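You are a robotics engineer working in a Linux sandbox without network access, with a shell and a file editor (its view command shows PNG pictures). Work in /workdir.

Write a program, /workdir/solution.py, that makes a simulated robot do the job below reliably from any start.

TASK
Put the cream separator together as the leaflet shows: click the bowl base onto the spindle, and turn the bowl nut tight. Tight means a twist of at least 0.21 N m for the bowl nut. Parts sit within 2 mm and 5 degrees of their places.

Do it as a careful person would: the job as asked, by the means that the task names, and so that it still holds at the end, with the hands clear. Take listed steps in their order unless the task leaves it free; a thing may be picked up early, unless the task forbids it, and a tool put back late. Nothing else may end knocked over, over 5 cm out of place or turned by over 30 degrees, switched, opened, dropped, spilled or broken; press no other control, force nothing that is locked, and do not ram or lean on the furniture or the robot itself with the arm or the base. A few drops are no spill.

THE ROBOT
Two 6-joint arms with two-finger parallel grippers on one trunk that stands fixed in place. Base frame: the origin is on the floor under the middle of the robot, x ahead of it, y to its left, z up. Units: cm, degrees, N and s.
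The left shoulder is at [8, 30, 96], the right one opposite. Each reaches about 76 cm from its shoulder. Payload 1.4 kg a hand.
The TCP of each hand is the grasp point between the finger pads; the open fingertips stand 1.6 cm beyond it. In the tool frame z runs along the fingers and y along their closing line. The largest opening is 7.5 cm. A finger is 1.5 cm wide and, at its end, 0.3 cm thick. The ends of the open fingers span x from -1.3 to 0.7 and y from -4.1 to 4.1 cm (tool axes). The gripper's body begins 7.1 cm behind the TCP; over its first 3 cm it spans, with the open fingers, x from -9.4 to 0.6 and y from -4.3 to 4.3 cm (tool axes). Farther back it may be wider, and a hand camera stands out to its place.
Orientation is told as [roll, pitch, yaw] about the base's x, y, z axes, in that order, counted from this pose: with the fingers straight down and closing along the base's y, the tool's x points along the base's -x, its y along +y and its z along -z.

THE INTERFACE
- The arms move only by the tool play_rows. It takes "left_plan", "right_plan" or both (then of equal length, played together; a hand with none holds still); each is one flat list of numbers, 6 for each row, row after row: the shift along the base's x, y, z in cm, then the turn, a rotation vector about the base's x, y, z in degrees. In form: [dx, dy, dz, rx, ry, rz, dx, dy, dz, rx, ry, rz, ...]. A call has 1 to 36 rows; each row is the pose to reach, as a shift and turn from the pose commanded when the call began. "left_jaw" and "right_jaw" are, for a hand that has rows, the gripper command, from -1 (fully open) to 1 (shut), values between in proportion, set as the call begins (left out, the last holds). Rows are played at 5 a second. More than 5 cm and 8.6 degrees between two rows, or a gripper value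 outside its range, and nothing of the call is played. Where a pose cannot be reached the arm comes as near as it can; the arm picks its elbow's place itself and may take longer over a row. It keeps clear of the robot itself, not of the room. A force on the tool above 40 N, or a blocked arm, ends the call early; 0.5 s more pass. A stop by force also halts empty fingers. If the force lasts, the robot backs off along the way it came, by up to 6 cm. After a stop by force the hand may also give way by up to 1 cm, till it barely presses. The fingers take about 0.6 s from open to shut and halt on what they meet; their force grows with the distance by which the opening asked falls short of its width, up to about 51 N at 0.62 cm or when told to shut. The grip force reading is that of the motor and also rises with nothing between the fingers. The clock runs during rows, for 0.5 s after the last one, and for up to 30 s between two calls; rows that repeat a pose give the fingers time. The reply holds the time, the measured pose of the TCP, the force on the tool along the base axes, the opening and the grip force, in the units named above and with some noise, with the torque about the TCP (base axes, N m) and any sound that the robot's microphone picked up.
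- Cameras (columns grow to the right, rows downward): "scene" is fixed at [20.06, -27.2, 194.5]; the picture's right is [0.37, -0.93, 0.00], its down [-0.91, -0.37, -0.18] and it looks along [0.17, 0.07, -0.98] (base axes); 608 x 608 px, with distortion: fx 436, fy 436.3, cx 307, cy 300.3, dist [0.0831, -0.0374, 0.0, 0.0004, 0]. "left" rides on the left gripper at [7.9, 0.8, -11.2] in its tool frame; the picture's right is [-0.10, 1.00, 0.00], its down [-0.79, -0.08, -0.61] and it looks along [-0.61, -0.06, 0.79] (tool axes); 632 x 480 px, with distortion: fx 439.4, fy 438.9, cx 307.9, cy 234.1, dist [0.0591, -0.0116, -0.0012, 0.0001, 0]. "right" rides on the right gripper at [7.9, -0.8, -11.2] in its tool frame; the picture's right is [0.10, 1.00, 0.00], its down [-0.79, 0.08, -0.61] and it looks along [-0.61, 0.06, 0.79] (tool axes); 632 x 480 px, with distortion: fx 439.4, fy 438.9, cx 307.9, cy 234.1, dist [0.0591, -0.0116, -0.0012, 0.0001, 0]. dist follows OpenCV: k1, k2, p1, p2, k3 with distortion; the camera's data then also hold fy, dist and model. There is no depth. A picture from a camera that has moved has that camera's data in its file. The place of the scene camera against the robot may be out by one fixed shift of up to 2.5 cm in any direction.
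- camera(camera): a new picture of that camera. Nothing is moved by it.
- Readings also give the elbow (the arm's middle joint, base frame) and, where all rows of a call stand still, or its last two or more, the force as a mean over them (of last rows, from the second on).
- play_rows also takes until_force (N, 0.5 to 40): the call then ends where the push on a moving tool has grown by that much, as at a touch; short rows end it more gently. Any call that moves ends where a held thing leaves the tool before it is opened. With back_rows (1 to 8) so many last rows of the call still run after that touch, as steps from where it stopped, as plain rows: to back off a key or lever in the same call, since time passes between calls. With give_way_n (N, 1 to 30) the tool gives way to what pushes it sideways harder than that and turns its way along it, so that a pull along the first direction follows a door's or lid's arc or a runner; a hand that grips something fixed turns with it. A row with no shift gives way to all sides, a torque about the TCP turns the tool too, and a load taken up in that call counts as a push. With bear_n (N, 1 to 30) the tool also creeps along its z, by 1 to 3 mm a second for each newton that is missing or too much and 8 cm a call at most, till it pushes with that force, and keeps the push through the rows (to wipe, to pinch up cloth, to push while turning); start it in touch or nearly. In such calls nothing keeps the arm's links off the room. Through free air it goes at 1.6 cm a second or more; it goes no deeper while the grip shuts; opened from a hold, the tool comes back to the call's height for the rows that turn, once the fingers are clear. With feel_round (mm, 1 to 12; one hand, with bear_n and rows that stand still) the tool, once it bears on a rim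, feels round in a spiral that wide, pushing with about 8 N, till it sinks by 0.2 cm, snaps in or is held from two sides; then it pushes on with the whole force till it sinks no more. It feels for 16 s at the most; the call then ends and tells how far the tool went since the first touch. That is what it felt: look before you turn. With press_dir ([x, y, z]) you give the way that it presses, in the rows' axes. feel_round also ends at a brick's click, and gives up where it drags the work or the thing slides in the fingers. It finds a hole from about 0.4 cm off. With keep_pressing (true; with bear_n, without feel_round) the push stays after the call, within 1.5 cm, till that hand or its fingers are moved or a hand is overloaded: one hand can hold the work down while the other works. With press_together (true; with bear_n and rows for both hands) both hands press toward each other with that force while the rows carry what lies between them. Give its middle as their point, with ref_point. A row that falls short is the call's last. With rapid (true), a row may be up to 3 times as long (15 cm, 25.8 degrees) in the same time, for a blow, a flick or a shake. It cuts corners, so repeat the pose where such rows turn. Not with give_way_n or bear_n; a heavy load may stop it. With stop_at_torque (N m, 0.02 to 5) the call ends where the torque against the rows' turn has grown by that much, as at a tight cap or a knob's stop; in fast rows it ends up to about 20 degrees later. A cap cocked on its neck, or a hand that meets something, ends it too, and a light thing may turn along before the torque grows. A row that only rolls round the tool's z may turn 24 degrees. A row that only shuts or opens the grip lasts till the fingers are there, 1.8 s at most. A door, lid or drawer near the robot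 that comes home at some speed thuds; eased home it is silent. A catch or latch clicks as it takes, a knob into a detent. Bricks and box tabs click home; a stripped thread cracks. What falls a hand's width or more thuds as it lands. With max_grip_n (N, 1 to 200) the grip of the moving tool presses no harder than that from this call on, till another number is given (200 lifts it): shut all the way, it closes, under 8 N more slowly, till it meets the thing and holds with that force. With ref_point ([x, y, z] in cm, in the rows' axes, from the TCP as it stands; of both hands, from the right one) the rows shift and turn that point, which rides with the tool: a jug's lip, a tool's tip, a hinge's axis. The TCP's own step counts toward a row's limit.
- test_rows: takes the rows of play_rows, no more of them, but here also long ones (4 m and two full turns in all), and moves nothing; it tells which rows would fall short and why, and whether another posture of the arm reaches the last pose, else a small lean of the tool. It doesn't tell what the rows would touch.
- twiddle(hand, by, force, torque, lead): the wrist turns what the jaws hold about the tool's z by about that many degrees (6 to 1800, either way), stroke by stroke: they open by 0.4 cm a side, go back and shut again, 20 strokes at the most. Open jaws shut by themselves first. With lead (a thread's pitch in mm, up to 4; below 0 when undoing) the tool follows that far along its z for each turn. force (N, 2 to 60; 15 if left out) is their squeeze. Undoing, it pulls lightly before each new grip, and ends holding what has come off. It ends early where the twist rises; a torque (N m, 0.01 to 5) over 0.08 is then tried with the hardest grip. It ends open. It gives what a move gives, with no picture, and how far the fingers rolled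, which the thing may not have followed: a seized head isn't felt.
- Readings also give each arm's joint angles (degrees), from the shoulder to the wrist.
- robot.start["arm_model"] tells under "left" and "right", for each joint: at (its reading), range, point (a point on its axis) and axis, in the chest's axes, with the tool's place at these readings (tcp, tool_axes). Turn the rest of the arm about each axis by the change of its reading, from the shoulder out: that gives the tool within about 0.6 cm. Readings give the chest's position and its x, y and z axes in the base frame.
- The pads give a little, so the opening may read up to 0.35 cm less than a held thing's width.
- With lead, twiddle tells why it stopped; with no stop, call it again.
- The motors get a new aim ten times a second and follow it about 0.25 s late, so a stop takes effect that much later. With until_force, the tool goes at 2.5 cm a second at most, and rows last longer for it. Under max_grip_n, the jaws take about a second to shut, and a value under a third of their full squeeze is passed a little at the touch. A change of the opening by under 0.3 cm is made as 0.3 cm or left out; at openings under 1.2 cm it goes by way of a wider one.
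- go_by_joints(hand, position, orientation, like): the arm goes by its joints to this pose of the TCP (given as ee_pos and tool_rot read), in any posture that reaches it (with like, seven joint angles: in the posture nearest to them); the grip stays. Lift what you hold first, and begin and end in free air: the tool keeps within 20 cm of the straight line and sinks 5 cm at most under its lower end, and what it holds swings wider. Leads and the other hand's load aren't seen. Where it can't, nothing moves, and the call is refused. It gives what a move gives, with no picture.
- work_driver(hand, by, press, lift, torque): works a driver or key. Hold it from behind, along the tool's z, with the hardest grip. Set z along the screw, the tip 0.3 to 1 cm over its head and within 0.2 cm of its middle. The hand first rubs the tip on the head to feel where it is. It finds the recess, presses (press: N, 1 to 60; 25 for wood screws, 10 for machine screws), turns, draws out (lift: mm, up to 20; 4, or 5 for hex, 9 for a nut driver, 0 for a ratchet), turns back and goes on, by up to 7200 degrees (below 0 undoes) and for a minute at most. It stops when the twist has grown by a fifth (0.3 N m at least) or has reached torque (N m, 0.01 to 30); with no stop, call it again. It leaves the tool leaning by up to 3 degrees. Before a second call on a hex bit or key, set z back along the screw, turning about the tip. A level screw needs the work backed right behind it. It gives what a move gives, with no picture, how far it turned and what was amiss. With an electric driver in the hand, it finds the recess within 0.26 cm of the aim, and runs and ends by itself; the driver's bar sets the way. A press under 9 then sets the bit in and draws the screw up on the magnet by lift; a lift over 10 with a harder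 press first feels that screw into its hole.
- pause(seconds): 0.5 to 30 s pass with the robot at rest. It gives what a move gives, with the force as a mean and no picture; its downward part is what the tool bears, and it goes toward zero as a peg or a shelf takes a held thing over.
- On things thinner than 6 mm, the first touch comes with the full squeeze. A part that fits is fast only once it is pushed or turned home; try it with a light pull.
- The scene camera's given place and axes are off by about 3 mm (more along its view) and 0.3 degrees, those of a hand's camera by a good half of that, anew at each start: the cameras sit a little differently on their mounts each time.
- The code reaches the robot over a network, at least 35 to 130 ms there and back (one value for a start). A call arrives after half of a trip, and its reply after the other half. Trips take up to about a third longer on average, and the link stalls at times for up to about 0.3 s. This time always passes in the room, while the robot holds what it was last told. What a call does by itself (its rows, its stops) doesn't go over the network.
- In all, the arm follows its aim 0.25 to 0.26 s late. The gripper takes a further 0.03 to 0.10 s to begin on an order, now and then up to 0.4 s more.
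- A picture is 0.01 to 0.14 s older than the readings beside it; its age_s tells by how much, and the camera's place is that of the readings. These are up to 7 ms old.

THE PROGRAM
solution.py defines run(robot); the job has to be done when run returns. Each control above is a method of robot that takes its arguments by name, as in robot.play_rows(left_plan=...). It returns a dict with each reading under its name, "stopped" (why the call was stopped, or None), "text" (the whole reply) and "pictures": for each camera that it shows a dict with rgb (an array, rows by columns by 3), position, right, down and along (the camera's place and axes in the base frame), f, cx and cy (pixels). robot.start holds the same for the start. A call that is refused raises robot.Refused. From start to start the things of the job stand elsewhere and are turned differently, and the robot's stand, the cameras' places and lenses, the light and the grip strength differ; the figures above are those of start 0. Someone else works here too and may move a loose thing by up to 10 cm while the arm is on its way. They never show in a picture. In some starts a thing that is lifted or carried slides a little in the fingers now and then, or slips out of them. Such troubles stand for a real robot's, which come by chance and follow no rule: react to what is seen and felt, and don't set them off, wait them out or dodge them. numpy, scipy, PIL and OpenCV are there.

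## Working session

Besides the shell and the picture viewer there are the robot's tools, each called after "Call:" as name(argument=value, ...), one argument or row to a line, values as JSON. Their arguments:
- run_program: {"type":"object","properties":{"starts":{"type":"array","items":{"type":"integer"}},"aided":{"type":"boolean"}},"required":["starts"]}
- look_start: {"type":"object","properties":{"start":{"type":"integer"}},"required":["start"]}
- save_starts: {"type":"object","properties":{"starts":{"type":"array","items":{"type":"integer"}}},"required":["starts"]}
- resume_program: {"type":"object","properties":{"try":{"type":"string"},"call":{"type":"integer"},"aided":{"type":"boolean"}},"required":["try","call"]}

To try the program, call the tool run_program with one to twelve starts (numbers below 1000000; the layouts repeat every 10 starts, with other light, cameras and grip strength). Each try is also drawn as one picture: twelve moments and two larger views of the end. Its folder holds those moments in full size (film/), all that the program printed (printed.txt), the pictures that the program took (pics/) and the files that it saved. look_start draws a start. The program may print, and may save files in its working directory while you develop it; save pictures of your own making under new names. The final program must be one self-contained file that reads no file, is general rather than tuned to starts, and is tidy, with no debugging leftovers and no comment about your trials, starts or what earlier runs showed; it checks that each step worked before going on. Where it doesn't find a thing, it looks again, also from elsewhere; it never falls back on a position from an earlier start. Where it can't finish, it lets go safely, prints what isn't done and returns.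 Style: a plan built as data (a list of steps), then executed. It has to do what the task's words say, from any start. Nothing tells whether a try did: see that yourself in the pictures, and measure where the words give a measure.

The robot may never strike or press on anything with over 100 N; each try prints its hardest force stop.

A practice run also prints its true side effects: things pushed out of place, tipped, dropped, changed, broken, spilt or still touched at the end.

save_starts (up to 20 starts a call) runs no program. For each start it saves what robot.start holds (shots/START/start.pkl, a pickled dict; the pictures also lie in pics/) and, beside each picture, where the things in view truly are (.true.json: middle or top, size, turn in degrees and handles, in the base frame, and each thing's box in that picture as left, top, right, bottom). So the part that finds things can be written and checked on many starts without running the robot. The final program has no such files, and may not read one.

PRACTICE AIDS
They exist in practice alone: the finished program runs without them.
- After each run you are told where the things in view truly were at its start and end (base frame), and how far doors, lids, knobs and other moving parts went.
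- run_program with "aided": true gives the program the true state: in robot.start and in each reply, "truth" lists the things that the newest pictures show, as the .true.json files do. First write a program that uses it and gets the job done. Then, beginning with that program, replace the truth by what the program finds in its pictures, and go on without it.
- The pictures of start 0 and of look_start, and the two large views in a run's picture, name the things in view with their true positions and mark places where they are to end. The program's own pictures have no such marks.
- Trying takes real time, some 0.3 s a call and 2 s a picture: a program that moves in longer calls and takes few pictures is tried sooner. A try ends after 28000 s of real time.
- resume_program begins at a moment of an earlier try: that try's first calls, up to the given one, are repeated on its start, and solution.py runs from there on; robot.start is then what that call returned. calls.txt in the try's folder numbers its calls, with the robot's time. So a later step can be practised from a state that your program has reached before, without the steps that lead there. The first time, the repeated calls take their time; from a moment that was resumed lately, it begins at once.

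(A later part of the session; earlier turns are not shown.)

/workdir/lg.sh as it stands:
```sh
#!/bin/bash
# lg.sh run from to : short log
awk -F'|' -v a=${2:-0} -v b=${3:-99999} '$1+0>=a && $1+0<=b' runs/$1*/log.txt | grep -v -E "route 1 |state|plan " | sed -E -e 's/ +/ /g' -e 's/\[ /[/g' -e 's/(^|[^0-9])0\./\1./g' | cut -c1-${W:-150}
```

```bash
cd /workdir; cat src/e_world.py; cat src/b_shapes.py
```

```text
# ---------------------------------------------------------------- what is known of the table

STANDING = np.diag(np.square([.4, .4, .01, .05, .05, 5]))       # the doubt of a part's pose on its level
SITTING = np.diag(np.square([.15, .15, .4, 4, 4, 4]))           # and just after it was let go
JOLT = np.array([.2, .2, .2, .3, .3, .3])                       # and that of a tool whose joints' play has shifted


class Thing:
    """A part or a stand: where the belief has it, and whether it stands there."""

    def __init__(self, belief, kind):
        self.belief, self.kind, self.shape = belief, kind, SHAPES[kind]
        self.cells = belief.add(np.zeros(4), np.zeros((4, 4)))
        self.standing, self.fitted, self.seen, self.stand = False, False, False, None
        self.miss = np.zeros(6)     # its shift and turn from its seat, as last measured
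        self.failures = []          # the arm and the pitch of each grip that has failed on it

    @property
    def place(self):
        return self.belief.mean[self.cells[:3]]

    @property
    def yaw(self):
        return self.belief.mean[self.cells[3]]

    @property
    def pose(self):
        return upright(self.place, self.yaw)

    def put(self, place, yaw, spread, like=None):
        self.belief.set(self.cells, np.append(place, yaw), spread, like and like.cells)
        self.standing = True


class SceneCamera:
    def __init__(self, robot, belief):
        self.robot, self.belief = robot, belief
        self.given = Picture(robot.start["pictures"]["scene"]).pose
        self.cells = belief.add(np.zeros(6), np.diag(np.square([1.3, 1.3, 1.3, .25, .25, .25])))

    def camera_pose(self):
        return nudged(self.given, self.belief.mean[self.cells])

    def camera_rates(self):
        turns = np.radians(np.cross(self.camera_pose()[:3, 3], np.eye(3)))
        return np.block([[np.eye(3), np.zeros((3, 3))], [turns, np.eye(3)]])

    def snap(self):
        picture = Picture(self.robot.camera(camera="scene")["pictures"]["scene"])
        picture.pose = self.camera_pose()
        return picture


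class World:
    """The things on the table, and the cameras that tell where they are."""

    def __init__(self, robot):
        self.belief = Belief()
        self.arms = [Arm(robot, side, self.belief) for side in HANDS]
        self.scene = SceneCamera(robot, self.belief)
        self.things = []
        self.front = None       # the least x at which parts stood

    @property
    def drive(self):
        return next(thing for thing in self.things if thing.kind == "drive unit")

    def add(self, kind):
        self.things.append(Thing(self.belief, kind))
        return self.things[-1]

    def standing(self, kind=None):
        return [thing for thing in self.things if thing.standing and kind in (None, thing.kind)]

    def bodies(self, *but):
        """The shapes and poses of everything that stands or is held."""
        held = [(arm.load.shape, arm.pose() @ arm.hold) for arm in self.arms if arm.load and arm.load not in but]
        return held + [(thing.shape, thing.pose) for thing in self.standing() if thing not in but]

    def rates(self, camera, camera_rates, thing, pivot):
        """How each cell of the belief shifts and turns a thing, about a pivot, before a camera."""
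        rates = np.zeros((6, len(self.belief.mean)))
        rates[[0, 1, 2, 5], thing.cells] = 1
        shifts, turns = camera_rates[:, :3], camera_rates[:, 3:]
        rates[:, camera.cells] = -np.c_[shifts + np.radians(np.cross(turns, pivot)), turns].T
        return rates

    def outlines(self, picture, things):
        outlines = {}
        for thing in things:
            middle = within(picture.pose, thing.place + UP * thing.shape.height / 2)
            if middle[2] > 3 and (np.abs(middle[:2]) < 0.8 * middle[2] + thing.shape.span).all():
                outlines[thing] = picture.outline(thing.shape, thing.pose, self.bodies(thing))
        return {thing: outline for thing, outline in outlines.items() if len(outline) > 20}

    def line_up(self, picture, camera, things):
        """Moves the belief to where the things roughly show, by the largest group of matches that agree."""
        belief, camera_rates, sightings = self.belief, camera.camera_rates(), []
        for thing in things:
            middle = thing.place + UP * thing.shape.height / 2
            slopes = (picture.project(middle + 0.01 * np.eye(3)) - picture.project(middle)).T * 100
            rates = slopes @ self.rates(camera, camera_rates, thing, middle)[:3]
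            doubt = math.sqrt(np.trace(rates @ belief.cov @ rates.T))
            if doubt > 2.5 and thing.shape.radius:
                shifts, scores = picture.match([(thing.shape, thing.pose)], min(2.5 * doubt + 4, 110), self.bodies(thing))
                if scores.max() > SURE:
                    sightings.append((scores.max(), rates, shifts[scores.argmax()], 1.5 * picture.shrink_at(middle)))
        sightings.sort(key=lambda sighting: -sighting[0])
        groups = [(0, 0)]
        for seed in range(min(len(sightings), 5)):
            change, cov, worth = np.zeros(len(belief.mean)), belief.cov, 0
            for score, rates, shift, noise in [sightings[seed], *sightings[:seed], *sightings[seed + 1:]]:
                firmness = np.linalg.inv(rates @ cov @ rates.T + noise ** 2 * np.eye(2))
                miss = shift - rates @ change
                if miss @ firmness @ miss < 14:
                    gain = cov @ rates.T @ firmness
                    change, cov, worth = change + gain @ miss, cov - gain @ rates @ cov, worth + score
            groups.append((worth, change))
        belief.mean = belief.mean + max(groups, key=lambda group: group[0])[1]

    def study(self, picture, camera, trust=1.0, rough=True):
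        """Updates the belief by a picture.

        Returns, for each thing in view, the share of its outline on edges, and the share of all outlines.
        """
        belief, prior = self.belief, self.belief.mean.copy()
        picture.pose = camera.camera_pose()
        outlines = self.outlines(picture, self.standing())
        if rough:
            self.line_up(picture, camera, sorted(outlines, key=lambda thing: -len(outlines[thing]))[:10])
        for reach in (6, 4, 3, 2, 2):
            picture.pose, camera_rates = camera.camera_pose(), camera.camera_rates()
            if reach in (6, 3):
                outlines = self.outlines(picture, self.standing())
            info, draw, shares = np.zeros(belief.cov.shape), np.zeros(len(prior)), {}
            for thing, outline in outlines.items():
                own_info, own_draw, shares[thing] = picture.pull(placed(outline, thing.pose), reach, thing.place)
                if reach > 2 or shares[thing] > 0.3:
                    rates = self.rates(camera, camera_rates, thing, thing.place)
                    info, draw = info + trust * rates.T @ own_info @ rates, draw + trust * rates.T @ own_draw
            cov = np.linalg.solve(np.eye(len(prior)) + belief.cov @ info, belief.cov)
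            belief.mean = prior + cov @ (draw + info @ (belief.mean - prior))
        belief.cov = (cov + cov.T) / 2
        return shares, np.average(list(shares.values()), weights=[len(o) for o in outlines.values()]) if shares else 0

    def look(self, arm):
        """Takes and studies a hand's picture. Returns it with the shares of the things' outlines that it bears out."""
        belief = self.belief
        for thing in self.standing():
            belief.blur(thing.cells, [.004, .004, .002, .02])
        picture = arm.snap()
        before = arm.pose()  # DEV
        prior = belief.copy()
        shares, fit = self.study(picture, arm)
        if fit < 0.55 and shares:
            first, (belief.mean, belief.cov) = belief.copy(), map(np.copy, prior)
            belief.blur(arm.cells[42:48], JOLT)
            other_shares, other_fit = self.study(picture, arm)
            log("  again", fit, other_fit)  # DEV
            if other_fit > fit + 0.08:
                shares, fit = other_shares, other_fit
            else:
                belief.mean, belief.cov = first
        if fit < 0.36:
            log("  picture not matched", dev_shares(shares))  # DEV
            (belief.mean, belief.cov), shares = prior, dict.fromkeys(shares, 0)
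        picture.pose = arm.camera_pose()
        for thing in shares:
            if shares[thing] < 0.55 and thing.shape.radius and not thing.fitted and thing.kind != "drive unit":
                self.follow(picture, thing, shares)
            thing.seen |= shares[thing] > 0.45
        dev_picture(self, picture); log("  look", arm.side, "jump", step_between(before, arm.pose()), dev_shares(shares))  # DEV
        return picture, shares

    def jog(self, stand):
        """Allows for a stand having been pushed a little, along with those on its board and what waits on them."""
        group = [thing for thing in self.standing() if (thing.stand or thing).kind == stand.kind]
        middle = np.mean([thing.place for thing in group], 0)
        ways = np.zeros((len(self.belief.mean), 3))
        for thing in group:
            x, y, _ = np.radians(thing.place - middle)
            ways[thing.cells] = np.array([[1, 0, -y], [0, 1, x], [0, 0, 0], [0, 0, 1]]) * [.15, .15, .8]
        self.belief.cov += ways @ ways.T

    def follow(self, picture, thing, shares):
        """Looks for a loose thing that shows badly: close to where it was, and for a part then farther round."""
        others = self.bodies(thing)
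        if len(picture.outline(thing.shape, thing.pose, others)) < 80:
            return
        pose, share = picture.measure(thing.shape, thing.pose, others, thing.place, STANDING)
        if share > max(0.55, shares[thing] + 0.15):
            step = step_between(thing.pose, pose)
            log("  nudged", thing.kind, step, shares[thing], share)  # DEV
            for moved in filter(None, (thing, thing.stand)):
                self.belief.mean[moved.cells] += [*step[:2], 0, step[5] * (moved is thing and thing.kind in PARTS)]
                self.belief.blur(moved.cells, [.15, .15, .01, 1.5])
            shares[thing] = share
        elif share < 0.4 and thing.kind in PARTS:
            self.spot(picture, thing, thing.place, shares)

    def taken(self, part, shares):
        """The kinds and places of the other parts, but for those that the shares cast doubt on."""
        return [(other.kind, other.place) for other in self.standing()
                if other is not part and other.kind in PARTS and shares.get(other, 1) > 0.35]

    def spot(self, picture, part, centre, shares):
        """Searches a hand's picture for a part round a place, and enters it where it shows well."""
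        fits = [(None, 0)]
        for level in levels_of(part.kind):
            hits = search(picture, part.kind, level, centre[:2] - 13, centre[:2] + 13)
            for _, place in open_hits(part.kind, hits, self.taken(part, shares))[:2]:
                guess = upright(place, facing(picture, part.shape, place) if part.shape.blocks else 0)
                others = self.bodies(part, part.stand) + group_at(part.kind, place)[1:]
                if len(picture.outline(part.shape, guess, others)) > 50:
                    fits.append(picture.measure(part.shape, guess, others, place, STANDING))
        pose, share = max(fits, key=lambda fit: fit[1])
        log("  spot", part.kind, part.place, pose is not None and pose[:3, 3], share)  # DEV
        if share > 0.58 or share > 0.42 and length(pose[:3, 3] - part.place) < 1:
            self.enter(picture, part, pose[:3, 3], 0.4)
            shares[part] = share

    def enter(self, picture, part, place, spread):
        """Takes a part, and the stand that it waits on, into the belief where a picture shows it."""
        part.put(place, facing(picture, part.shape, place) if part.shape.blocks else 0, [spread, spread, .03, 4])
        kind, height = STANDS.get(part.kind, (None, 0))
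        if kind and place[2] > TABLE + height / 2:
            foot = place - UP * height
            known = [stand for stand in self.standing(kind) if length(stand.place - foot) < 3]
            part.stand = known[0] if known else part.stand or self.add(kind)
            part.stand.put(foot, 0 if SHAPES[kind].radius else facing(picture, SHAPES[kind], foot), [.06, .06, .03, 4], part)
        else:
            part.stand = None

    def lift_for(self, part, place):
        """How far a part at a place has to rise to be well above all that lies under or within it."""
        return max(other.place[2] + other.shape.height + 1 - place[2] if length((other.place - place)[:2])
                   < max(part.shape.radius, other.shape.radius) else 0 for other in self.standing() if other is not part)

# ---------------------------------------------------------------- the parts' shapes

@dataclass
class Block:
    """A box on a turned body, by its extents in the body's frame. Only a sharp one's edges are looked for."""
    x: tuple
    y: tuple
    z: tuple
    colour: str
    sharp: bool = True

    def __post_init__(self):
        self.low, self.high = np.array([self.x, self.y, self.z], float).T

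    def corners(self, height):
        return np.array([[self.x[i], self.y[j], height] for i, j in ((0, 0), (1, 0), (1, 1), (0, 1))])

    def edges(self):
        """The ends of each edge and the direction that it is seen from."""
        foot, top = map(self.corners, self.z)
        for i in range(4 if self.sharp else 0):
            yield top[i - 1], top[i], UP
            side = np.cross(foot[i] - foot[i - 1], UP)
            yield foot[i - 1], foot[i], side / length(side)

    def clearance(self, points):
        beyond = np.maximum(self.low - points, points - self.high)
        return length(np.maximum(beyond, 0)) + np.minimum(beyond.max(-1), 0)

    def hides(self, points, eye):
        way = eye - points + 1e-9
        ends = np.array([(self.low - points) / way, (self.high - points) / way])
        return np.maximum(ends.min(0).max(-1), 1e-4) < np.minimum(ends.max(0).min(-1), 1)


class Shape:
    """A turned body. Its section is a list of corners (radius, height), counter-clockwise."""

    def __init__(self, colour, section, blocks=()):
        self.colour, self.blocks = colour, blocks
        self.corners = np.array(section, float).reshape(-1, 2)
        self.sides = np.roll(self.corners, -1, 0) - self.corners
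        self.normals = self.sides[:, ::-1] * [1, -1] / length(self.sides)[:, None]
        self.radius, self.height = self.corners.max(0, initial=0)
        self.height = max([self.height] + [block.z[1] for block in blocks])
        self.span = max([self.radius] + [length(block.corners(0)).max() for block in blocks])

    def hides(self, points, eye):
        """Which points the body hides from the eye; all in its own frame."""
        hidden = np.zeros(len(points), bool)
        middle, way = UP * self.height / 2, eye - points
        share = np.clip(((middle - points) * way).sum(1) / (way * way).sum(1), 0, 1)
        near = length(points + share[:, None] * way - middle) < math.hypot(self.span, self.height / 2)
        if near.any():
            hidden[near] = self._crosses(points[near], way[near])
            for block in self.blocks:
                hidden[near] |= block.hides(points[near], eye)
        return hidden

    def _crosses(self, points, way):
        (r, z), (dr, dz) = self.corners.T, self.sides.T
        flat = np.abs(dz) < 1e-3
        slope = dr / np.where(flat, 1, dz)
        pp, pw, ww = ((a[:, :2] * b[:, :2]).sum(1)[:, None] for a, b in ((points, points), (points, way), (way, way)))
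        height, climb = points[:, 2:], way[:, 2:] + 1e-9
        r0, r1 = r + slope * (height - z), slope * climb
        a, b, c = ww - r1 * r1 + 1e-9, pw - r0 * r1, pp - r0 * r0
        root = np.sqrt(np.maximum(b * b - a * c, 0))
        hit = np.zeros(a.shape, bool)
        for t in ((-b - root) / a, (-b + root) / a):
            rise = height + t * climb - z
            hit |= ~flat & (root > 0) & (t > 1e-4) & (t < 1) & (rise * (rise - dz) < 0)
        t = (z - height) / climb
        out = np.sqrt(np.maximum(pp + 2 * t * pw + t * t * ww, 0)) - r
        return (hit | flat & (t > 1e-4) & (t < 1) & (out * (out - dr) < 0)).any(1)

    def outline(self, eye, gap, section=True, blocks=True):
        """Points a gap apart on the edges that the eye sees: place, tangent and the way out of the body."""
        rows = [np.zeros((0, 3, 3))]
        reach, toward = math.hypot(*eye[:2]) + 1e-6, math.atan2(eye[1], eye[0])
        for i, ((r, z), side, normal) in enumerate(zip(self.corners, self.sides, self.normals) if section else ()):
            if r > 0:
                angles = toward + np.linspace(0, 2 * math.pi, int(np.clip(2 * math.pi * r / gap, 10, 160)), False)
                out = normal + self.normals[i - 1]
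                round_about = turned([1, 0], angles + math.pi / 2)
                rows.append(np.stack([turned([r, z], angles), round_about, turned(out / length(out), angles)], 1))
            count = int(length(side) / gap)
            grazing = (r - normal[1] * (eye[2] - z) / max(normal[0], 1e-6)) / reach
            if normal[0] > 0.1 and abs(grazing) < 0.98 and count:
                places = [r, z] + np.outer((np.arange(count) + 0.5) / count, side)
                for angle in toward + np.array([1, -1]) * math.acos(grazing):
                    angles = np.full(count, angle)
                    rows.append(np.stack([turned(v, angles) for v in (places, side / length(side), normal)], 1))
        for block in self.blocks if blocks else ():
            for start, end, out in block.edges():
                count = int(length(end - start) / gap)
                places = start + np.outer((np.arange(count) + 0.5) / max(count, 1), end - start)
                rows.append(np.stack(np.broadcast_arrays(places, (end - start) / length(end - start), out), 1))
        rows = np.concatenate(rows)
        return rows[~self.hides(rows[:, 0] + 0.04 * rows[:, 2], eye)]

    def surface(self, gap):
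        """Points a gap apart all over the turned body, and their normals."""
        rows = [np.zeros((0, 2, 3))]
        for corner, side, normal in zip(self.corners, self.sides, self.normals):
            rings = math.ceil(length(side) / gap)
            for ring in range(rings):
                place = corner + side * (ring + 0.5) / rings
                count = round(2 * math.pi * place[0] * length(side) / rings / gap ** 2)
                angles = 2.4 * len(rows) + np.linspace(0, 2 * math.pi, count, False)
                rows.append(np.stack([turned(place, angles), turned(normal, angles)], 1))
        return np.concatenate(rows)

    def hull(self):
        """Points that stand for the body where it must keep clear of others."""
        angles = np.linspace(0, 2 * math.pi, 16, False)
        tips = [block.corners(z) * [share, 1, 1] for block in self.blocks for z in block.z for share in (1, .8)]
        return np.concatenate([turned(corner, angles) for corner in self.corners] + tips)

    def clearance(self, points):
        """How far points of its own frame are from the body; below 0 inside it."""
        gaps = np.full(points.shape[:-1], np.inf)
        if len(self.corners):
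            offsets = np.stack([length(points[..., :2]), points[..., 2]], -1)[..., None, :] - self.corners
            share = np.clip((offsets * self.sides).sum(-1) / (self.sides ** 2).sum(-1), 0, 1)
            gaps = length(offsets - share[..., None] * self.sides).min(-1)
            level = offsets[..., 1] / (self.sides[:, 1] + 1e-9)
            crossings = ((level >= 0) & (level < 1) & (offsets[..., 0] < level * self.sides[:, 0])).sum(-1)
            gaps = np.where(crossings % 2, -gaps, gaps)
        for block in self.blocks:
            gaps = np.minimum(gaps, block.clearance(points))
        return gaps


def turned(section_points, angles):
    """Points or directions (radius, height) of a section, turned about the axis by angles in radians."""
    r, z = np.moveaxis(np.asarray(section_points, float), -1, 0)
    return np.stack(np.broadcast_arrays(r * np.cos(angles), r * np.sin(angles), z), -1)


def channel(end, half, height, colour):
    """A spout's channel: two walls and a floor."""
    walls = [Block((5.3, end), sides, (.47, height), colour) for sides in ((-half, .22 - half), (half - .22, half))]
    return walls + [Block((5.3, end), (-half, half), (.48, .7), colour, False)]


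SHAPES = {
    "drive unit": Shape("red", [(0, .78), (4.37, .78), (4.37, 7.02), (5.59, 7.02), (5.59, 7.8), (4.57, 7.8),
                                (4.57, 8.16), (4.3, 8.45), (4.2, 8.45), (4.2, 7.8), (.98, 7.8), (.98, 8.15),
                                (.47, 8.15), (.47, 9.3), (.3, 9.53), (0, 9.53)],
                        [Block((-5.37, 5.37), (-6.14, 6.14), (0, .76), "red"),
                         Block((4.4, 8.8), (-.8, .8), (1, 6.5), "steel", False),
                         Block((8.8, 14), (-1, 1), (1, 3), "wood", False)]),
    "bowl base": Shape("steel", [(0, 0), (3.18, 0), (3.18, .74), (2.55, .74), (2.55, 1.65), (.8, 1.65), (.8, 9.5),
                                 (.64, 9.72), (0, 9.72)]),
    "bowl seal": Shape("red", [(2.75, 0), (3.14, 0), (3.14, .39), (2.75, .39)]),
    "milk distributor": Shape("brass", [(.85, 0), (2.48, 0), (2.48, .3), (1.5, 1.39), (1.18, 1.39), (1.18, 5.2),
                                        (1.02, 5.4), (.85, 5.4)]),
    "cone disc": Shape("steel", [(2.3, 0), (2.48, 0), (2.48, .3), (1.55, 1.33), (1.25, 1.33), (1.25, 1.1)]),
    "top disc": Shape("blue", [(2.3, 0), (2.48, 0), (2.48, .3), (1.54, 1.25), (1.54, 3), (1.24, 3), (1.24, 1.1)]),
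    "bowl hood": Shape("steel", [(2.77, 0), (3.13, 0), (3.13, 4.18), (1.99, 5.31), (1.99, 7.2), (.85, 7.2),
                                 (.85, 6.8), (1.66, 6.8), (1.66, 5.2), (2.77, 3.9)]),
    "bowl nut": Shape("brass", [(.83, 0), (1.59, 0), (1.59, 1.24), (.83, 1.24)]),
    "bowl guard": Shape("red", [(4.68, 0), (5.04, 0), (5.04, 5.4), (4.68, 5.4)]),
    "skim spout": Shape("steel", [(4.2, 0), (4.55, 0), (4.55, .47), (5.47, .47), (5.47, 2.43), (5.19, 2.43),
                                  (5.19, .8), (3.85, .8), (2.85, 1.84), (2.49, 1.84), (3.5, .78), (3.5, .47),
                                  (4.2, .47)],
                        channel(10.9, 1.15, 1.68, "steel")),
    "cream spout": Shape("brass", [(4.75, 0), (5.05, 0), (5.05, .47), (5.47, .47), (5.47, 2.41), (5.2, 2.41),
                                   (5.2, .8), (2.75, .8), (2.55, 1.82), (2.2, 1.82), (2.36, .49), (4.75, .47)],
                         channel(9.6, .72, 1.75, "brass")),
    "float chamber": Shape("steel", [(0, 0), (5.03, 0), (5.03, .47), (5.5, .47), (5.5, .72), (2.58, 1.39),
                                     (2.58, 1.65), (3.15, 1.65), (3.15, 4.47), (2.9, 4.47), (2.9, 1.95), (0, 1.95)]),
    "milk float": Shape("white", [(0, 0), (2.59, 0), (2.59, .7), (.7, .92), (.7, 2.04), (0, 2.04)]),
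    "milk tank": Shape("steel", [(0, 0), (2.75, 0), (2.75, .59), (3.6, .59), (6.9, 3.4), (6.9, 6.54), (6.48, 6.54),
                                 (6.48, 3.5), (3.4, .94), (1.08, .94), (1.08, 2.48), (.82, 2.48), (.66, 2.28),
                                 (.66, .94), (0, .94)]),
    "tank stopper": Shape("black", [(0, 0), (.58, 0), (.58, 6.53), (1.11, 6.53), (1.11, 7.7), (.9, 7.89), (0, 7.89)]),
    "holder": Shape("wood", [(0, 0), (2.39, 0), (2.39, .67), (1.39, .67), (1.39, 2.93), (.7, 2.93), (.7, .67),
                             (0, .67)]),
    "peg": Shape("wood", [(0, .8), (1.47, .8), (1.47, 2.85), (1.17, 2.85), (1.17, 3.3), (0, 3.3)],
                 [Block((-4.2, 4.2), (-4.2, 4.2), (0, .8), "wood", False)]),
    "seal stand": Shape("wood", [], [Block((-2.96, 2.96), (-3.76, 3.76), (0, .77), "wood"),
                                     Block((-.68, .68), (-3.78, 3.78), (.77, 1.98), "wood")]),
}

TRUNK = Shape("white", [(0, 0), (19, 0), (19, 30), (0, 30)])
PARTS = [kind for kind, shape in SHAPES.items() if shape.colour != "wood"]
# What a part waits on, and how high above the table its foot is then.
STANDS = {"bowl seal": ("seal stand", 2.0), "cone disc": ("peg", 2.1), "top disc": ("peg", 2.1),
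          "tank stopper": ("holder", .67)}


def levels_of(kind):
    """The heights at which a loose part's foot can be: on its stand, if it has one, and on the table."""
    return [TABLE + STANDS[kind][1], TABLE] if kind in STANDS else [TABLE]
```

```bash
cd /workdir; cat src/a_geometry.py src/c_picture.py
```

```text
"""Puts the cream separator together.

The parts are found in the scene picture and measured in the hands' pictures by their outlines.
The same pictures teach a filter how far each arm's readings are off. Units: cm, degrees, N.
"""
import itertools
import math
from contextlib import suppress
from dataclasses import dataclass, replace

import cv2
import numpy as np
from scipy.spatial.transform import Rotation

TABLE = 74.0
UP = np.array([0.0, 0.0, 1.0])
FINGERS_DOWN = np.diag([-1.0, 1.0, -1.0])
HANDS = ("right", "left")


class Trouble(Exception):
    """A step that did not work."""


# ---------------------------------------------------------------- geometry

def spin(vector):
    """The rotation matrices of rotation vectors in degrees."""
    x, y, z = np.moveaxis(np.radians(np.asarray(vector, float)), -1, 0)
    angle = np.sqrt(x * x + y * y + z * z)[..., None, None] + 1e-12
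    zero = np.zeros_like(x)
    cross = np.stack([zero, -z, y, z, zero, -x, -y, x, zero], -1).reshape(x.shape + (3, 3)) / angle
    return np.eye(3) + np.sin(angle) * cross + (1 - np.cos(angle)) * (cross @ cross)


def frame(axes, place):
    """Poses as 4 x 4 matrices."""
    axes, place = np.asarray(axes, float), np.asarray(place, float)
    pose = np.zeros(np.broadcast_shapes(axes.shape[:-2], place.shape[:-1]) + (4, 4))
    pose[..., :3, :3], pose[..., :3, 3], pose[..., 3, 3] = axes, place, 1
    return pose


def upright(place, yaw=0.0):
    return frame(spin(UP * yaw), place)


def pitched(place, yaw, pitch):
    """A tool pose whose fingers lean forward from straight down and close along a level line."""
    return frame(spin(UP * yaw) @ spin([0, -pitch, 0]) @ FINGERS_DOWN, place)


def raised(pose, height):
    return frame(pose[..., :3, :3], pose[..., :3, 3] + np.multiply.outer(height, UP))


def nudged(pose, step):
    """The pose after a shift and a turn about its own origin, both in base axes."""
    return frame(spin(step[..., 3:]) @ pose[..., :3, :3], pose[..., :3, 3] + step[..., :3])


def step_between(start, end):
    turn = end[..., :3, :3] @ np.swapaxes(start[..., :3, :3], -1, -2)
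    shift = end[..., :3, 3] - start[..., :3, 3]
    vector = Rotation.from_matrix(turn.reshape(-1, 3, 3)).as_rotvec(degrees=True)
    return np.concatenate([shift, vector.reshape(shift.shape)], -1)


def carry(pose, points):
    """Points of the pose's frame in the frame outside it."""
    return points @ np.swapaxes(pose[..., :3, :3], -1, -2) + (
        pose[:3, 3] if pose.ndim == 2 else pose[..., None, :3, 3])


def within(pose, points):
    return (points - pose[:3, 3]) @ pose[:3, :3]


def squared_up(axes):
    u, _, v = np.linalg.svd(np.array(axes, float).T)
    return u @ v


def wrap(angle):
    return (angle + 180) % 360 - 180


def bearing(vector):
    return math.degrees(math.atan2(vector[1], vector[0]))


def tilt_of(pose):
    return math.degrees(math.acos(np.clip(pose[2, 2], -1, 1)))


def length(vector):
    return np.linalg.norm(vector, axis=-1)


# ---------------------------------------------------------------- pictures

# Each colour as log(red / green), log(blue / green) and log(brightness / the table's), then their spreads.
COLOURS = {
    "table": (-.17, -.035, -.1, .05, .05, .45),
    "steel": (.01, -.01, .3, .07, .07, .6),
    "white": (.01, -.03, .8, .05, .05, .3),
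    "black": (.02, -.02, -.7, .10, .10, .3),
    "red": (.85, -.13, -.1, .26, .10, .5),
    "brass": (.25, -.85, -.1, .15, .32, .6),
    "wood": (.23, -.27, .3, .07, .08, .4),
    "blue": (-.35, .4, 0, .17, .12, .5),
}
WAYS = 8
SURE = 0.3


def slopes_of(rgb, blur):
    soft = 8 * np.sqrt(cv2.GaussianBlur(rgb.astype(np.float32), (0, 0), blur) + 6)
    return [cv2.Sobel(soft, cv2.CV_32F, dx, 1 - dx, scale=1 / 8) for dx in (1, 0)]


class Picture:
    """A picture with its lens, its camera's pose and the pixels that the robot does not cover."""

    def __init__(self, shot):
        self.rgb = shot["rgb"]
        self.size = np.array(self.rgb.shape[1::-1])
        self.focal = np.array([shot["f"], shot.get("fy", shot["f"])])
        self.centre = np.array([shot["cx"], shot["cy"]])
        self.lens = np.array(shot.get("dist", np.zeros(5)), float)
        self.pose = frame(squared_up([shot["right"], shot["down"], shot["along"]]), shot["position"])
        self.free = np.ones(self.rgb.shape[:2], np.uint8)
        self.slopes = slopes_of(self.rgb, 0.7)
        self.layers = {}

    @property
    def eye(self):
        return self.pose[:3, 3]

    def depth(self, points):
        return (points - self.eye) @ self.pose[:3, 2]

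    def scale(self, point):
        """Pixels to the centimetre at a point."""
        return self.focal[0] / max(length(point - self.eye), 5)

    def project(self, points):
        local = within(self.pose, points)
        x, y = (np.clip(local[..., i] / np.maximum(local[..., 2], 1e-3), -1.4, 1.4) for i in (0, 1))
        k1, k2, p1, p2, k3 = self.lens
        r = x * x + y * y
        grow = 1 + np.minimum(r, 1.5) * k1 + np.minimum(r, 1.5) ** 2 * (k2 + np.minimum(r, 1.5) * k3)
        return self.centre + self.focal * np.stack([x * grow + 2 * p1 * x * y + p2 * (r + 2 * x * x),
                                                    y * grow + p1 * (r + 2 * y * y) + 2 * p2 * x * y], -1)

    def at_height(self, pixels, height):
        """The points of a level plane that the pixels show."""
        matrix = np.array([[self.focal[0], 0, self.centre[0]], [0, self.focal[1], self.centre[1]], [0, 0, 1]])
        flat = cv2.undistortPoints(np.array(pixels, float).reshape(-1, 1, 2), matrix, self.lens).reshape(-1, 2)
        rays = np.c_[flat, np.ones(len(flat))] @ self.pose[:3, :3].T
        return self.eye + rays * ((height - self.eye[2]) / np.minimum(rays[:, 2:], -1e-3))

    def cover(self, points, margin):
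        """Marks what lies behind the hull of the points as unseen."""
        hull = cv2.convexHull(np.round(self.project(points)).astype(np.int32))
        cv2.fillConvexPoly(self.free, hull, 0)
        cv2.polylines(self.free, [hull], True, 0, 2 * margin)

    def shows(self, pixels):
        cell = np.round(pixels).astype(int)
        kept = np.clip(cell, 3, self.size - 4)
        return (cell == kept).all(-1) & (self.free[kept[..., 1], kept[..., 0]] > 0)

    def across(self, points, tangents):
        """Where edge points show, and the directions across the edges there."""
        pixels = self.project(points)
        along = self.project(points + 0.01 * tangents) - pixels
        return pixels, along[:, ::-1] * [1, -1] / (length(along)[:, None] + 1e-12)

    def nearest_edges(self, pixels, normals, reach):
        """How far along each normal a clear edge lies, and how clear it is."""
        steps = np.arange(-reach - 0.5, reach + 0.6, 0.5)
        line = pixels[:, None] + steps[:, None] * normals[:, None]
        total = 0
        for aside in (-1.5, 0, 1.5):
            spots = (line + aside * (normals[:, ::-1] * [-1, 1])[:, None]).astype(np.float32)
            for slope, share in zip(self.slopes, normals.T):
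                total = total + cv2.remap(slope, spots, None, cv2.INTER_LINEAR) * share[:, None, None]
        strength = np.sqrt((total ** 2).mean(2)) / 3 * self.shows(line)
        before, here, after = strength[:, :-2], strength[:, 1:-1], strength[:, 2:]
        merit = (here >= before) & (here > after) & (before > 0) & (after > 0)
        merit = merit * np.minimum(here, 6 + 0.15 * here) * np.exp(-(steps[1:-1] / reach) ** 2)
        best = np.arange(len(pixels)), merit.argmax(1)
        bend = np.minimum(before[best] - 2 * here[best] + after[best], -1e-6)
        fine = np.clip(0.25 * (before[best] - after[best]) / bend, -0.3, 0.3)
        return steps[1:-1][best[1]] + fine, here[best] * (merit[best] > 0)

    def outline(self, shape, pose, others):
        """The points of a shape's outline, in its own frame, that this picture should show."""
        local = shape.outline(within(pose, self.eye), 4 / self.scale(pose[:3, 3]))
        points, _, out = np.moveaxis(placed(local, pose), 1, 0)
        seen = self.shows(self.project(points)) & (self.depth(points) > 4)
        seen[seen] = in_sight((points + 0.04 * out)[seen], self.eye, others)
        return local[seen]

    def pull(self, outline, reach, pivot):
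        """Matches outline points to the picture's edges.

        Returns the normal equations for a shift and turn of the points about the pivot, and the
        share of them that lie on an edge.
        """
        points, slack = outline[:, 0], max(1.0, self.scale(outline[:, 0].mean(0)) / 22)
        reach *= slack
        pixels, normals = self.across(points, outline[:, 1])
        miss, strength = self.nearest_edges(pixels, normals, reach)
        rates = np.stack([((self.project(points + 0.01 * e) - pixels) * normals).sum(1) * 100 for e in np.eye(3)], 1)
        rates = np.c_[rates, np.radians(np.cross(points - pivot, rates))]
        weight = np.clip((strength - 0.8) / 3, 0, 1) / (1 + (miss / (0.3 * reach)) ** 2) ** 2
        weight *= 0.4 / (1 + weight.sum() / 60) / slack ** 2
        on_edge = (np.abs(miss) < slack) & (strength > 1.2)
        return rates.T @ (rates * weight[:, None]), rates.T @ (weight * miss), on_edge.mean()

    def measure(self, shape, guess, others, pivot, spread, floor=-math.inf):
        """Fits a shape's pose above a floor, from a guess with a covariance of shift and turn about the pivot.

        Returns the pose and the share of its outline that lies on edges; what the fit hides counts as missed.
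        """
        expected = 0.9 * len(self.outline(shape, guess, others))
        joint = frame(np.eye(3), pivot)
        hung, firmness = np.linalg.inv(joint) @ guess, np.linalg.inv(spread)
        middle = carry(guess, UP * shape.height / 2)
        shifts, scores = self.match([(shape, guess)], 3 * math.sqrt(spread.diagonal()[:3].max()) * self.scale(middle), others)
        slid = self.pose[:3, :2] @ shifts[scores.argmax()] * self.depth(middle) / self.focal[0]
        fits = []
        for shift, reaches in ((np.zeros(3), (5, 4, 3, 2, 2)), (slid, (9, 7, 5, 4, 3, 2, 2))):
            moved, share = nudged(joint, np.append(shift, np.zeros(3))), 0
            for reach in reaches:
                outline = placed(self.outline(shape, moved @ hung, others), moved @ hung)
                if len(outline) < 12:
                    share = 0
                    break
                info, draw, share = self.pull(outline, reach, moved[:3, 3])
                moved = nudged(moved, np.linalg.solve(info + firmness, draw - firmness @ step_between(joint, moved)))
            pose = moved @ hung
            fits.append((pose, share * min(1, len(outline) / max(expected, 1)) * (pose[2, 3] > floor)))
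        return max(fits, key=lambda fit: fit[1])

    def best_fit(self, shape, guesses, enough, *terms):
        """Measures a shape from the first guess and, unless that share is enough, from the others too."""
        fits = [self.measure(shape, guesses[0], *terms)]
        if fits[0][1] < enough:
            fits += [self.measure(shape, guess, *terms) for guess in guesses[1:]]
        return max(fits, key=lambda fit: fit[1] + 0.04 * (fit is fits[0]))

    def tones(self, rgb):
        """Log colour ratios and brightness, balanced by the table's green."""
        def logs(values):
            r, g, b = np.moveaxis(np.log(values.astype(np.float32) + 4), -1, 0)
            return np.stack([r - g, b - g, np.maximum(r, g) / 2 + g / 2], -1)

        sample = cv2.blur(self.rgb, (5, 5))[::4, ::4][self.free[::4, ::4] > 0]
        sample = logs(sample[sample[:, 1] > 25])
        sample = sample[sample[:, 1] < 0.12]
        green = sample[sample[:, 0] < np.percentile(sample[:, 0], 8) + 0.06]
        return logs(rgb) - (np.median(green, 0) - [*COLOURS["table"][:2], 0]).astype(np.float32)

    def layer(self, shrink):
        """Maps of a shrunken picture: edge evidence by direction, the odds of each colour, what is seen."""
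        if shrink not in self.layers:
            def small(image):
                how = cv2.INTER_AREA if shrink >= 1 else cv2.INTER_CUBIC
                return np.maximum(cv2.resize(image, None, fx=1 / shrink, fy=1 / shrink, interpolation=how), 0)

            rgb = small(self.rgb.astype(np.float32))
            gx, gy = slopes_of(rgb, 0.6)
            edges = [np.tanh(np.sqrt(((gx * math.cos(a) + gy * math.sin(a)) ** 2).mean(2)) / 4)
                     for a in np.arange(WAYS) * math.pi / WAYS]
            edges = [cv2.GaussianBlur(edges[i] - edges[i - WAYS // 2], (0, 0), 0.5) for i in range(WAYS)]
            tones = self.tones(cv2.GaussianBlur(rgb, (0, 0), 0.6))
            odds = np.array([np.exp(-0.5 * (((tones - c[:3]) / c[3:]) ** 2).sum(-1)) for c in COLOURS.values()])
            odds = np.minimum(2 * odds / (odds.sum(0) + 0.02), 1)
            seen = small(self.free.astype(np.float32)) > 0.9
            self.layers[shrink] = np.concatenate([edges, odds, [seen]]).astype(np.float32) * seen
        return self.layers[shrink]

    def match(self, members, radius, others=()):
        """Slides the look of some shapes, given with their poses, over the picture by up to a radius in pixels.

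        Returns the shifts and a score of up to 1 for each.
        """
        place = members[0][1][:3, 3]
        shrink = self.shrink_at(place)
        maps = self.layer(shrink)
        span = math.ceil(radius / shrink)
        shifts = np.stack(np.meshgrid(*[np.arange(-span, span + 1)] * 2), -1).reshape(-1, 2)

        def share(pixels, planes):
            cells = np.round((pixels + 0.5) / shrink - 0.5).astype(int)
            total, seen = np.zeros((2, 2 * span + 1, 2 * span + 1), np.float32)
            for (x, y), plane in zip(cells - span, planes):
                x0, y0 = max(x, 0), max(y, 0)
                x1, y1 = min(x + 2 * span + 1, maps.shape[2]), min(y + 2 * span + 1, maps.shape[1])
                if x0 < x1 and y0 < y1:
                    total[y0 - y:y1 - y, x0 - x:x1 - x] += maps[plane, y0:y1, x0:x1]
                    seen[y0 - y:y1 - y, x0 - x:x1 - x] += maps[-1, y0:y1, x0:x1]
            return (total / np.maximum(seen, 0.5 * len(cells) + 8)).ravel()

        edges, skin, planes, about = look_of(members, others, self.eye, 2.5 * shrink / self.scale(place))
        edge = share(self.project(edges[:, 0]), self.ways(edges))
        own = plane_of(members[0][0].colour)
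        colour = share(self.project(skin), planes) - 0.5 * share(self.project(about), [own] * len(about))
        return shifts * shrink, np.sqrt(np.maximum(edge, 0) * np.maximum(colour, 0))

    def glance(self, points, planes, shrink):
        """The values of a layer's maps where the points show."""
        maps = self.layer(shrink)
        cells = np.round((self.project(points) + 0.5) / shrink - 0.5).astype(int)
        kept = np.clip(cells, 0, np.array(maps.shape[:0:-1]) - 1)
        return maps[planes, kept[..., 1], kept[..., 0]] * (cells == kept).all(-1)

    def shrink_at(self, place):
        return 2.0 ** round(math.log2(max(self.scale(place), 4) / 8))

    def ways(self, outline):
        """The maps that hold the edges of an outline."""
        normals = self.across(outline[:, 0], outline[:, 1])[1]
        return np.round(np.arctan2(normals[:, 1], normals[:, 0]) / math.pi * WAYS).astype(int) % WAYS


def plane_of(colour):
    return WAYS + list(COLOURS).index(colour)


def placed(outline, pose):
    outline = outline @ pose[:3, :3].T
    outline[:, 0] += pose[:3, 3]
    return outline


def in_sight(points, eye, bodies):
    """Which points none of the bodies, each a shape and its pose, hides from the eye."""
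    seen = np.ones(len(points), bool)
    for shape, pose in bodies:
        seen[seen] = ~shape.hides(within(pose, points[seen]), within(pose, eye))
    return seen


def look_of(members, others, eye, gap):
    """The outline of a group of shapes, points on its skin with their colours' maps, and points beside it."""
    def unhidden(points):
        return in_sight(points, eye, [*members, *others])

    edges, skin, planes = [], [], []
    for shape, pose in members:
        outline = placed(shape.outline(within(pose, eye), gap, blocks=False), pose)
        edges.append(outline[unhidden(outline[:, 0] + 0.04 * outline[:, 2])])
        points, normals = np.moveaxis(shape.surface(max(shape.radius / 8, 0.3)) @ pose[:3, :3].T, 1, 0)
        points = points + pose[:3, 3] + 0.04 * normals
        facing = (normals * (eye - points)).sum(1) / length(eye - points)
        points = points[(facing > np.arange(len(points)) * 0.618 % 1) & unhidden(points)]
        skin.append(points)
        planes += [plane_of(shape.colour)] * len(points)
    shape, pose = members[0]
    angles = np.linspace(0, 2 * math.pi, 24, False)
    hole = shape.corners[:, 0].min() - 0.7
    rings = [(shape.radius + 0.8, 0), (shape.radius + 0.8, shape.height / 2)] + [(hole, 0)] * int(hole > 1)
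    about = carry(pose, np.concatenate([turned(ring, angles) for ring in rings]))
    return np.concatenate(edges), np.concatenate(skin), planes, about[unhidden(about)]


def group_at(kind, place):
    """The shapes seen where a part waits: itself and its stand, if that is round."""
    members = [(SHAPES[kind], upright(place))]
    stand, height = STANDS.get(kind, (None, 0))
    if stand and SHAPES[stand].radius and abs(place[2] - TABLE - height) < 0.5:
        members.append((SHAPES[stand], upright(place - UP * height)))
    return members


def search(picture, kind, height, low, high):
    """Where a kind of part may stand at a height between two corners of the table: (score, place), best first."""
    shape = SHAPES[kind]
    tile = min(length(np.append((np.array(low) + high) / 2, height) - picture.eye) / 8, 12)
    lift = UP * shape.height / 2
    corners = tile / 2 * np.array([[1, 1, 0], [1, -1, 0], [-1, 1, 0], [-1, -1, 0]])
    probes = np.array([[x, y, 0] for x, y in itertools.product(np.arange(-1, 1.01, 0.04), repeat=2)])
    found = []
    for x, y in itertools.product(*(np.arange(a + tile / 2, b + tile / 2, tile) for a, b in zip(low, high))):
        place = np.array([x, y, height])
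        about = place + lift + probes * (tile / 2 + shape.radius)
        tint = picture.glance(about, plane_of(shape.colour), picture.shrink_at(place))
        if picture.depth(place) < 8 or tint.mean() * (tile + 2 * shape.radius) ** 2 < 0.35 * shape.radius ** 2:
            continue
        pixel = picture.project(place + lift)
        radius = min(np.abs(picture.project(place + lift + corners) - pixel).max(), 100)
        shifts, scores = picture.match(group_at(kind, place), radius)
        places = picture.at_height(pixel + shifts, height + lift[2]) - lift
        scores = scores * (np.abs(places - place).max(1) < 0.55 * tile)
        while scores.max() > 0.25:
            best = scores.argmax()
            found.append((float(scores[best]), places[best]))
            scores = scores * (length(places - places[best]) > 2.5)
    kept = []
    for score, place in sorted(found, key=lambda hit: -hit[0]):
        if all(length(place - other) > 2.5 for _, other in kept):
            kept.append((score, place))
    return kept


def open_hits(kind, hits, taken):
    """The good hits at places that no other part, given by its kind and place, takes up."""
    return [(score, place) for score, place in hits if score > SURE and all(
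        length(place[:2] - spot[:2]) > 0.8 * (SHAPES[kind].radius + SHAPES[other].radius) for other, spot in taken)]


def share_out(wanted, hits):
    """Gives each wanted kind its best place, the clearest cases first: a list of kinds and places."""
    wanted, given = list(wanted), []

    def lead(kind):
        scores = [score for score, _ in open_hits(kind, hits[kind], given)] + [SURE] * 9
        return scores[0] - scores[wanted.count(kind)]

    while wanted:
        kind = max(wanted, key=lead)
        wanted.remove(kind)
        given += [(kind, place) for _, place in open_hits(kind, hits[kind], given)[:1]]
    return given


def facing(picture, shape, place, about=0, span=180):
    """The yaw, within a span to either side of another, at which a shape's blocks best fit the picture."""
    def fit(yaw):
        pose, total = upright(place, yaw), 0
        eye = within(pose, picture.eye)
        for block in shape.blocks:
            top = np.array([[x, y, block.z[1] + 0.05] for x in np.linspace(*block.x, 9)[1:-1]
                            for y in np.linspace(*block.y, 7)[1:-1]])
            top = carry(pose, top[~shape.hides(top, eye)])
            total += picture.glance(top, plane_of(block.colour), shrink).sum() / (len(top) + 3)
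        edges = placed(shape.outline(eye, 0.4, section=False), pose)
        return total + picture.glance(edges[:, 0], picture.ways(edges), shrink).sum() / (len(edges) + 3)

    shrink = picture.shrink_at(place)
    return max(about + np.arange(-span, span, 2.0), key=fit)
```

```bash
cd /workdir; cat nut.sh; cat ed.py; cat cfg.py; cat devrun.py; for r in 70 71 74 75; do echo == $r; grep -E "stroke|  nut " runs/025_start$r/printed.txt | cut -c1-170 | tail -22; done
```

```text
W=250 ./lg.sh $1 | grep -E " stroke | nut -?[.0-9]" | sed -E 's/lag.*//; s/^[0-9]+\|p[0-9]+ //' | awk '/^stroke/{printf " | f%d %s", $3,$8; if($5>-45)printf "(sw%d o%s)",$5,$(NF-1)} /^nut/{printf " h%s",$2}'; echo
def sub(f,a,b,n=1):
    s=open('/workdir/src/'+f).read(); assert a in s,(f,a); open('/workdir/src/'+f,'w').write(s.replace(a,b) if n==0 else s.replace(a,b,n))
def between(f,a,b,new):
    s=open('/workdir/src/'+f).read(); i=s.index(a); j=s.index(b,i) if b else len(s); open('/workdir/src/'+f,'w').write(s[:i]+new+s[j:])
STEPS=range(20)
SET=dict(TRIES=4)
class DevRobot:
    def __init__(self, robot):
        self.r, self.start, self.Refused = robot, robot.start, robot.Refused
        self.tape = open("tape.pkl", "wb")
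    def __getattr__(self, name):
        def call(**kw):
            DEV["calls"] += 1
            r = getattr(self.r, name)(**kw)
            DEV["t"] = r.get("time_s", DEV["t"])
            if r.get("truth"): DEV["truth"] = {t["name"]: t for t in r["truth"]}
            if r.get("stopped"): log("   STOPPED", r["stopped"])
            heard = [l for l in r["text"].splitlines() if any(w in l.lower() for w in ("sound", "heard", "click", "thud", "crack"))]
            if heard: log("   HEARD", heard)
            pickle.dump((DEV["calls"], name, kw, r), self.tape); self.tape.flush()
            return r
        return call
def run(robot):
    resumed = robot.start.get("time_s", 0) > 1
    robot = DEV["robot"] = DevRobot(robot); t = time.time()
    cfg = {}; exec(open("/workdir/cfg.py").read(), globals(), cfg)
    globals().update(cfg.get("SET", {}))
    try:
        first = 0
        if resumed:
            s = dev_load(*cfg["RESUME"]); job, first = s["job"], s["step"]
            if "resume" in cfg:
                first = cfg["resume"](robot, job, s)
        else:
            job = Job(robot); job.survey()
        for i in [i for i in cfg.get("STEPS", range(20)) if i >= first]:
            DEV["step"] = i; dev_state(job); job.fit(PLAN[i])
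        job.park(*job.world.arms); dev_state(job); print("all done")
    except Exception:
        log(traceback.format_exc()); print(traceback.format_exc()[-200:])
    print("real", round(time.time() - t), "cpu", round(time.process_time()), "calls", DEV["calls"], "pics", DEV["n"])
== 70
== 71
== 74
== 75
```

```bash
cd /workdir; cat lg.sh; ls runs/025_start70 | head -30; for r in 70 71 74 75 76 77; do echo == $r; ./nut.sh 025_start$r; done
```

```text
#!/bin/bash
# lg.sh run from to : short log
awk -F'|' -v a=${2:-0} -v b=${3:-99999} '$1+0>=a && $1+0<=b' runs/$1*/log.txt | grep -v -E "route 1 |state|plan " | sed -E -e 's/ +/ /g' -e 's/\[ /[/g' -e 's/(^|[^0-9])0\./\1./g' | cut -c1-${W:-150}
calls.txt
dev
film
film.png
log.txt
pics
poses.pkl
printed.txt
solution.py
state
tape.pkl
== 70
== 71
== 74
== 75
== 76
== 77bash: ./nut.sh: Permission denied
bash: ./nut.sh: Permission denied
bash: ./nut.sh: Permission denied
bash: ./nut.sh: Permission denied
bash: ./nut.sh: Permission denied
bash: ./nut.sh: Permission denied
```

```bash
cd /workdir; for r in 70 74 ; do echo == $r; W=250 ./lg.sh 025_start$r | grep -E " stroke | nut -?[.0-9]" | cut -c1-150 | tail -26; done
```

```text
== 70
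371|p106 stroke 2 .79 swing -56.2 twist False .08 3.07 12.0 up -.18
375|p106 stroke 3 .75 swing -56.07 twist False .06 3.12 13.2 up -.22
376|p107 nut .7
380|p107 stroke 4 .7 swing -55.78 twist False .03 3.14 13.2 up -.21
384|p107 stroke 5 .65 swing -55.82 twist False .02 3.07 13.1 up -.19
388|p107 stroke 6 .61 swing -55.9 twist False .09 3.09 13.5 up -.18
392|p107 stroke 7 .56 swing -55.99 twist False .04 3.14 13.1 up -.21
393|p108 nut .52
397|p108 stroke 8 .52 swing -56.16 twist False .09 3.11 14.0 up -.29
401|p108 stroke 9 .47 swing -55.86 twist False .02 3.07 12.6 up -.28
405|p108 stroke 10 .43 swing -55.74 twist False .02 3.12 14.0 up -.21
409|p108 stroke 11 .38 swing -55.83 twist False .04 3.13 12.1 up -.22
410|p109 nut .33
414|p109 stroke 12 .33 swing -56.09 twist False .04 3.08 13.6 up -.32
418|p109 stroke 13 .28 swing -55.75 twist False .04 3.1 13.0 up -.25
422|p109 stroke 14 .23 swing -55.77 twist False .06 3.14 13.5 up -.25
426|p109 stroke 15 .19 swing -55.91 twist False -.02 3.1 14.1 up -.27
427|p110 nut .14
431|p110 stroke 16 .14 swing -55.78 twist False .05 3.09 13.7 up -.33
435|p110 stroke 17 .1 swing -55.19 twist False .06 3.11 29.8 up -.31
439|p110 stroke 18 .05 swing -55.67 twist False .09 3.06 29.6 up -.19
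443|p110 stroke 19 .0 swing -55.58 twist True .44 3.06 30.0 up -.16
444|p111 nut .0
448|p111 stroke 20 .0 swing -55.64 twist False .31 3.08 28.7 up -.21
452|p111 stroke 21 0 swing -55.43 twist True .41 3.07 27.3 up -.13
453|p112 nut .02
== 74
559|p115 nut -.01
563|p115 stroke 4 -.01 swing -56.26 twist False -.02 3.04 29.9 up -.18
567|p115 stroke 5 0 swing -55.51 twist False .06 3.04 30.5 up -.26
571|p115 stroke 6 0 swing -56.1 twist False .03 3.04 30.0 up -.26
575|p115 stroke 7 0 swing -56.23 twist False .02 3.04 29.3 up -.25
576|p116 nut -.02
580|p116 stroke 8 -.02 swing -55.97 twist False .04 3.04 26.2 up -.22
584|p116 stroke 9 0 swing -56.05 twist False .07 3.04 30.6 up -.26
588|p116 stroke 10 0 swing -56.15 twist False .04 3.04 29.7 up -.25
592|p116 stroke 11 0 swing -56.17 twist False .2 3.0 26.6 up -.21
593|p117 nut -.03
606|p119 stroke 0 -.03 swing -55.79 twist False .05 3.04 29.9 up -.21
610|p119 stroke 1 0 swing -56.06 twist False .04 3.04 30.5 up -.22
614|p119 stroke 2 0 swing -55.72 twist False .07 3.04 30.1 up -.24
618|p119 stroke 3 0 swing -55.77 twist False .03 3.04 30.4 up -.22
619|p120 nut -.02
623|p120 stroke 4 -.02 swing -55.95 twist False .07 3.04 29.9 up -.22
627|p120 stroke 5 0 swing -55.97 twist False .05 3.04 26.9 up -.22
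631|p120 stroke 6 0 swing -56.08 twist False .08 3.07 26.6 up -.26
635|p120 stroke 7 0 swing -56.4 twist False -.02 3.04 26.2 up -.17
636|p121 nut -.02
640|p121 stroke 8 -.02 swing -55.94 twist False -.0 3.04 29.9 up -.27
644|p121 stroke 9 0 swing -56.21 twist False -.02 3.04 30.2 up -.24
648|p121 stroke 10 0 swing -55.89 twist False .21 3.0 26.4 up -.26
652|p121 stroke 11 0 swing -56.18 twist False .02 3.04 29.8 up -.25
653|p122 nut -.02
```

```bash
cd /workdir; cat runs/025_start73/printed.txt | head; W=170 ./lg.sh 025_start73 | grep -n -E "LEG|TROUBLE" | head -20
```

```text
Trying again, as stopped in row 2 (right hand): the force on the tool passed its limit at 40 N (the readings are from after the stop); the commanded pose is now the measured one.
Trying again, as there is no free way for the arm.
Trying again, as the cone disc is not where it was.
Trying again, as the cone disc is not to be seen standing on the table.
it(PLAN[i])
                                     ~~~~~~~^^^^^^^^^
  File "solution.py", line 2065, in fit
    raise Trouble(trouble) from trouble
<run_path>.Trouble: the cone disc is not where it was

42:24|p11 LEG bowl base right 35 0 swing 4.72 2.69 to [58.83 -13.03 82.24] elbow 133.76 63.41
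82:55|p19 LEG bowl seal right 55 1 swing -29.0 2.72 to [58.85 -13.05 82.98] elbow 143.87 95.53
132:98|p29 TROUBLE stopped in row 2 (right hand): the force on the tool passed its limit at 40 N (the readings are from after the stop); the commanded pose is now the measure
144:112|p32 LEG milk distributor right 40 0 swing -4.11 2.71 to [58.85 -13.05 83.92] elbow 119.01 60.94
172:135|p38 LEG cone disc right 45 0 swing -3.75 2.63 to [58.85 -13.05 84.37] elbow 113.16 78.91
205:160|p45 LEG cone disc right 45 0 swing .24 2.63 to [58.85 -13.04 84.78] elbow 94.53 78.86
233:182|p51 LEG cone disc right 40 0 swing 16.15 2.63 to [58.85 -13.05 85.2 ] elbow 60.85 69.59
270:208|p58 LEG cone disc right 40 0 swing 4.94 2.62 to [58.85 -13.04 85.61] elbow 59.08 69.32
305:234|p65 LEG cone disc right 50 0 swing 20.87 2.62 to [58.86 -13.04 86.03] elbow 44.12 87.05
329:253|p70 LEG cone disc right 50 0 swing 1.17 2.62 to [58.86 -13.03 86.44] elbow 38.99 87.11
330:254|p70 TROUBLE there is no free way for the arm 
331:254|p70 LEG cone disc left 35 0 swing 2.62 -3.95 to [41.61 4.1 76.1 ] elbow 139.72 117.79
371:282|p78 LEG cone disc right 40 0 swing -3.47 2.6 to [58.84 -13.03 86.44] elbow 108.01 69.53
377:288|p79 TROUBLE the cone disc is not where it was 
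437:325|p95 TROUBLE the cone disc is not to be seen standing on the table 
446:332|p98 LEG cone disc right 35 0 swing -3.08 2.52 to [58.92 -13.06 86.44] elbow 101.59 58.05
450:337|p99 TROUBLE the cone disc is not where it was 
```

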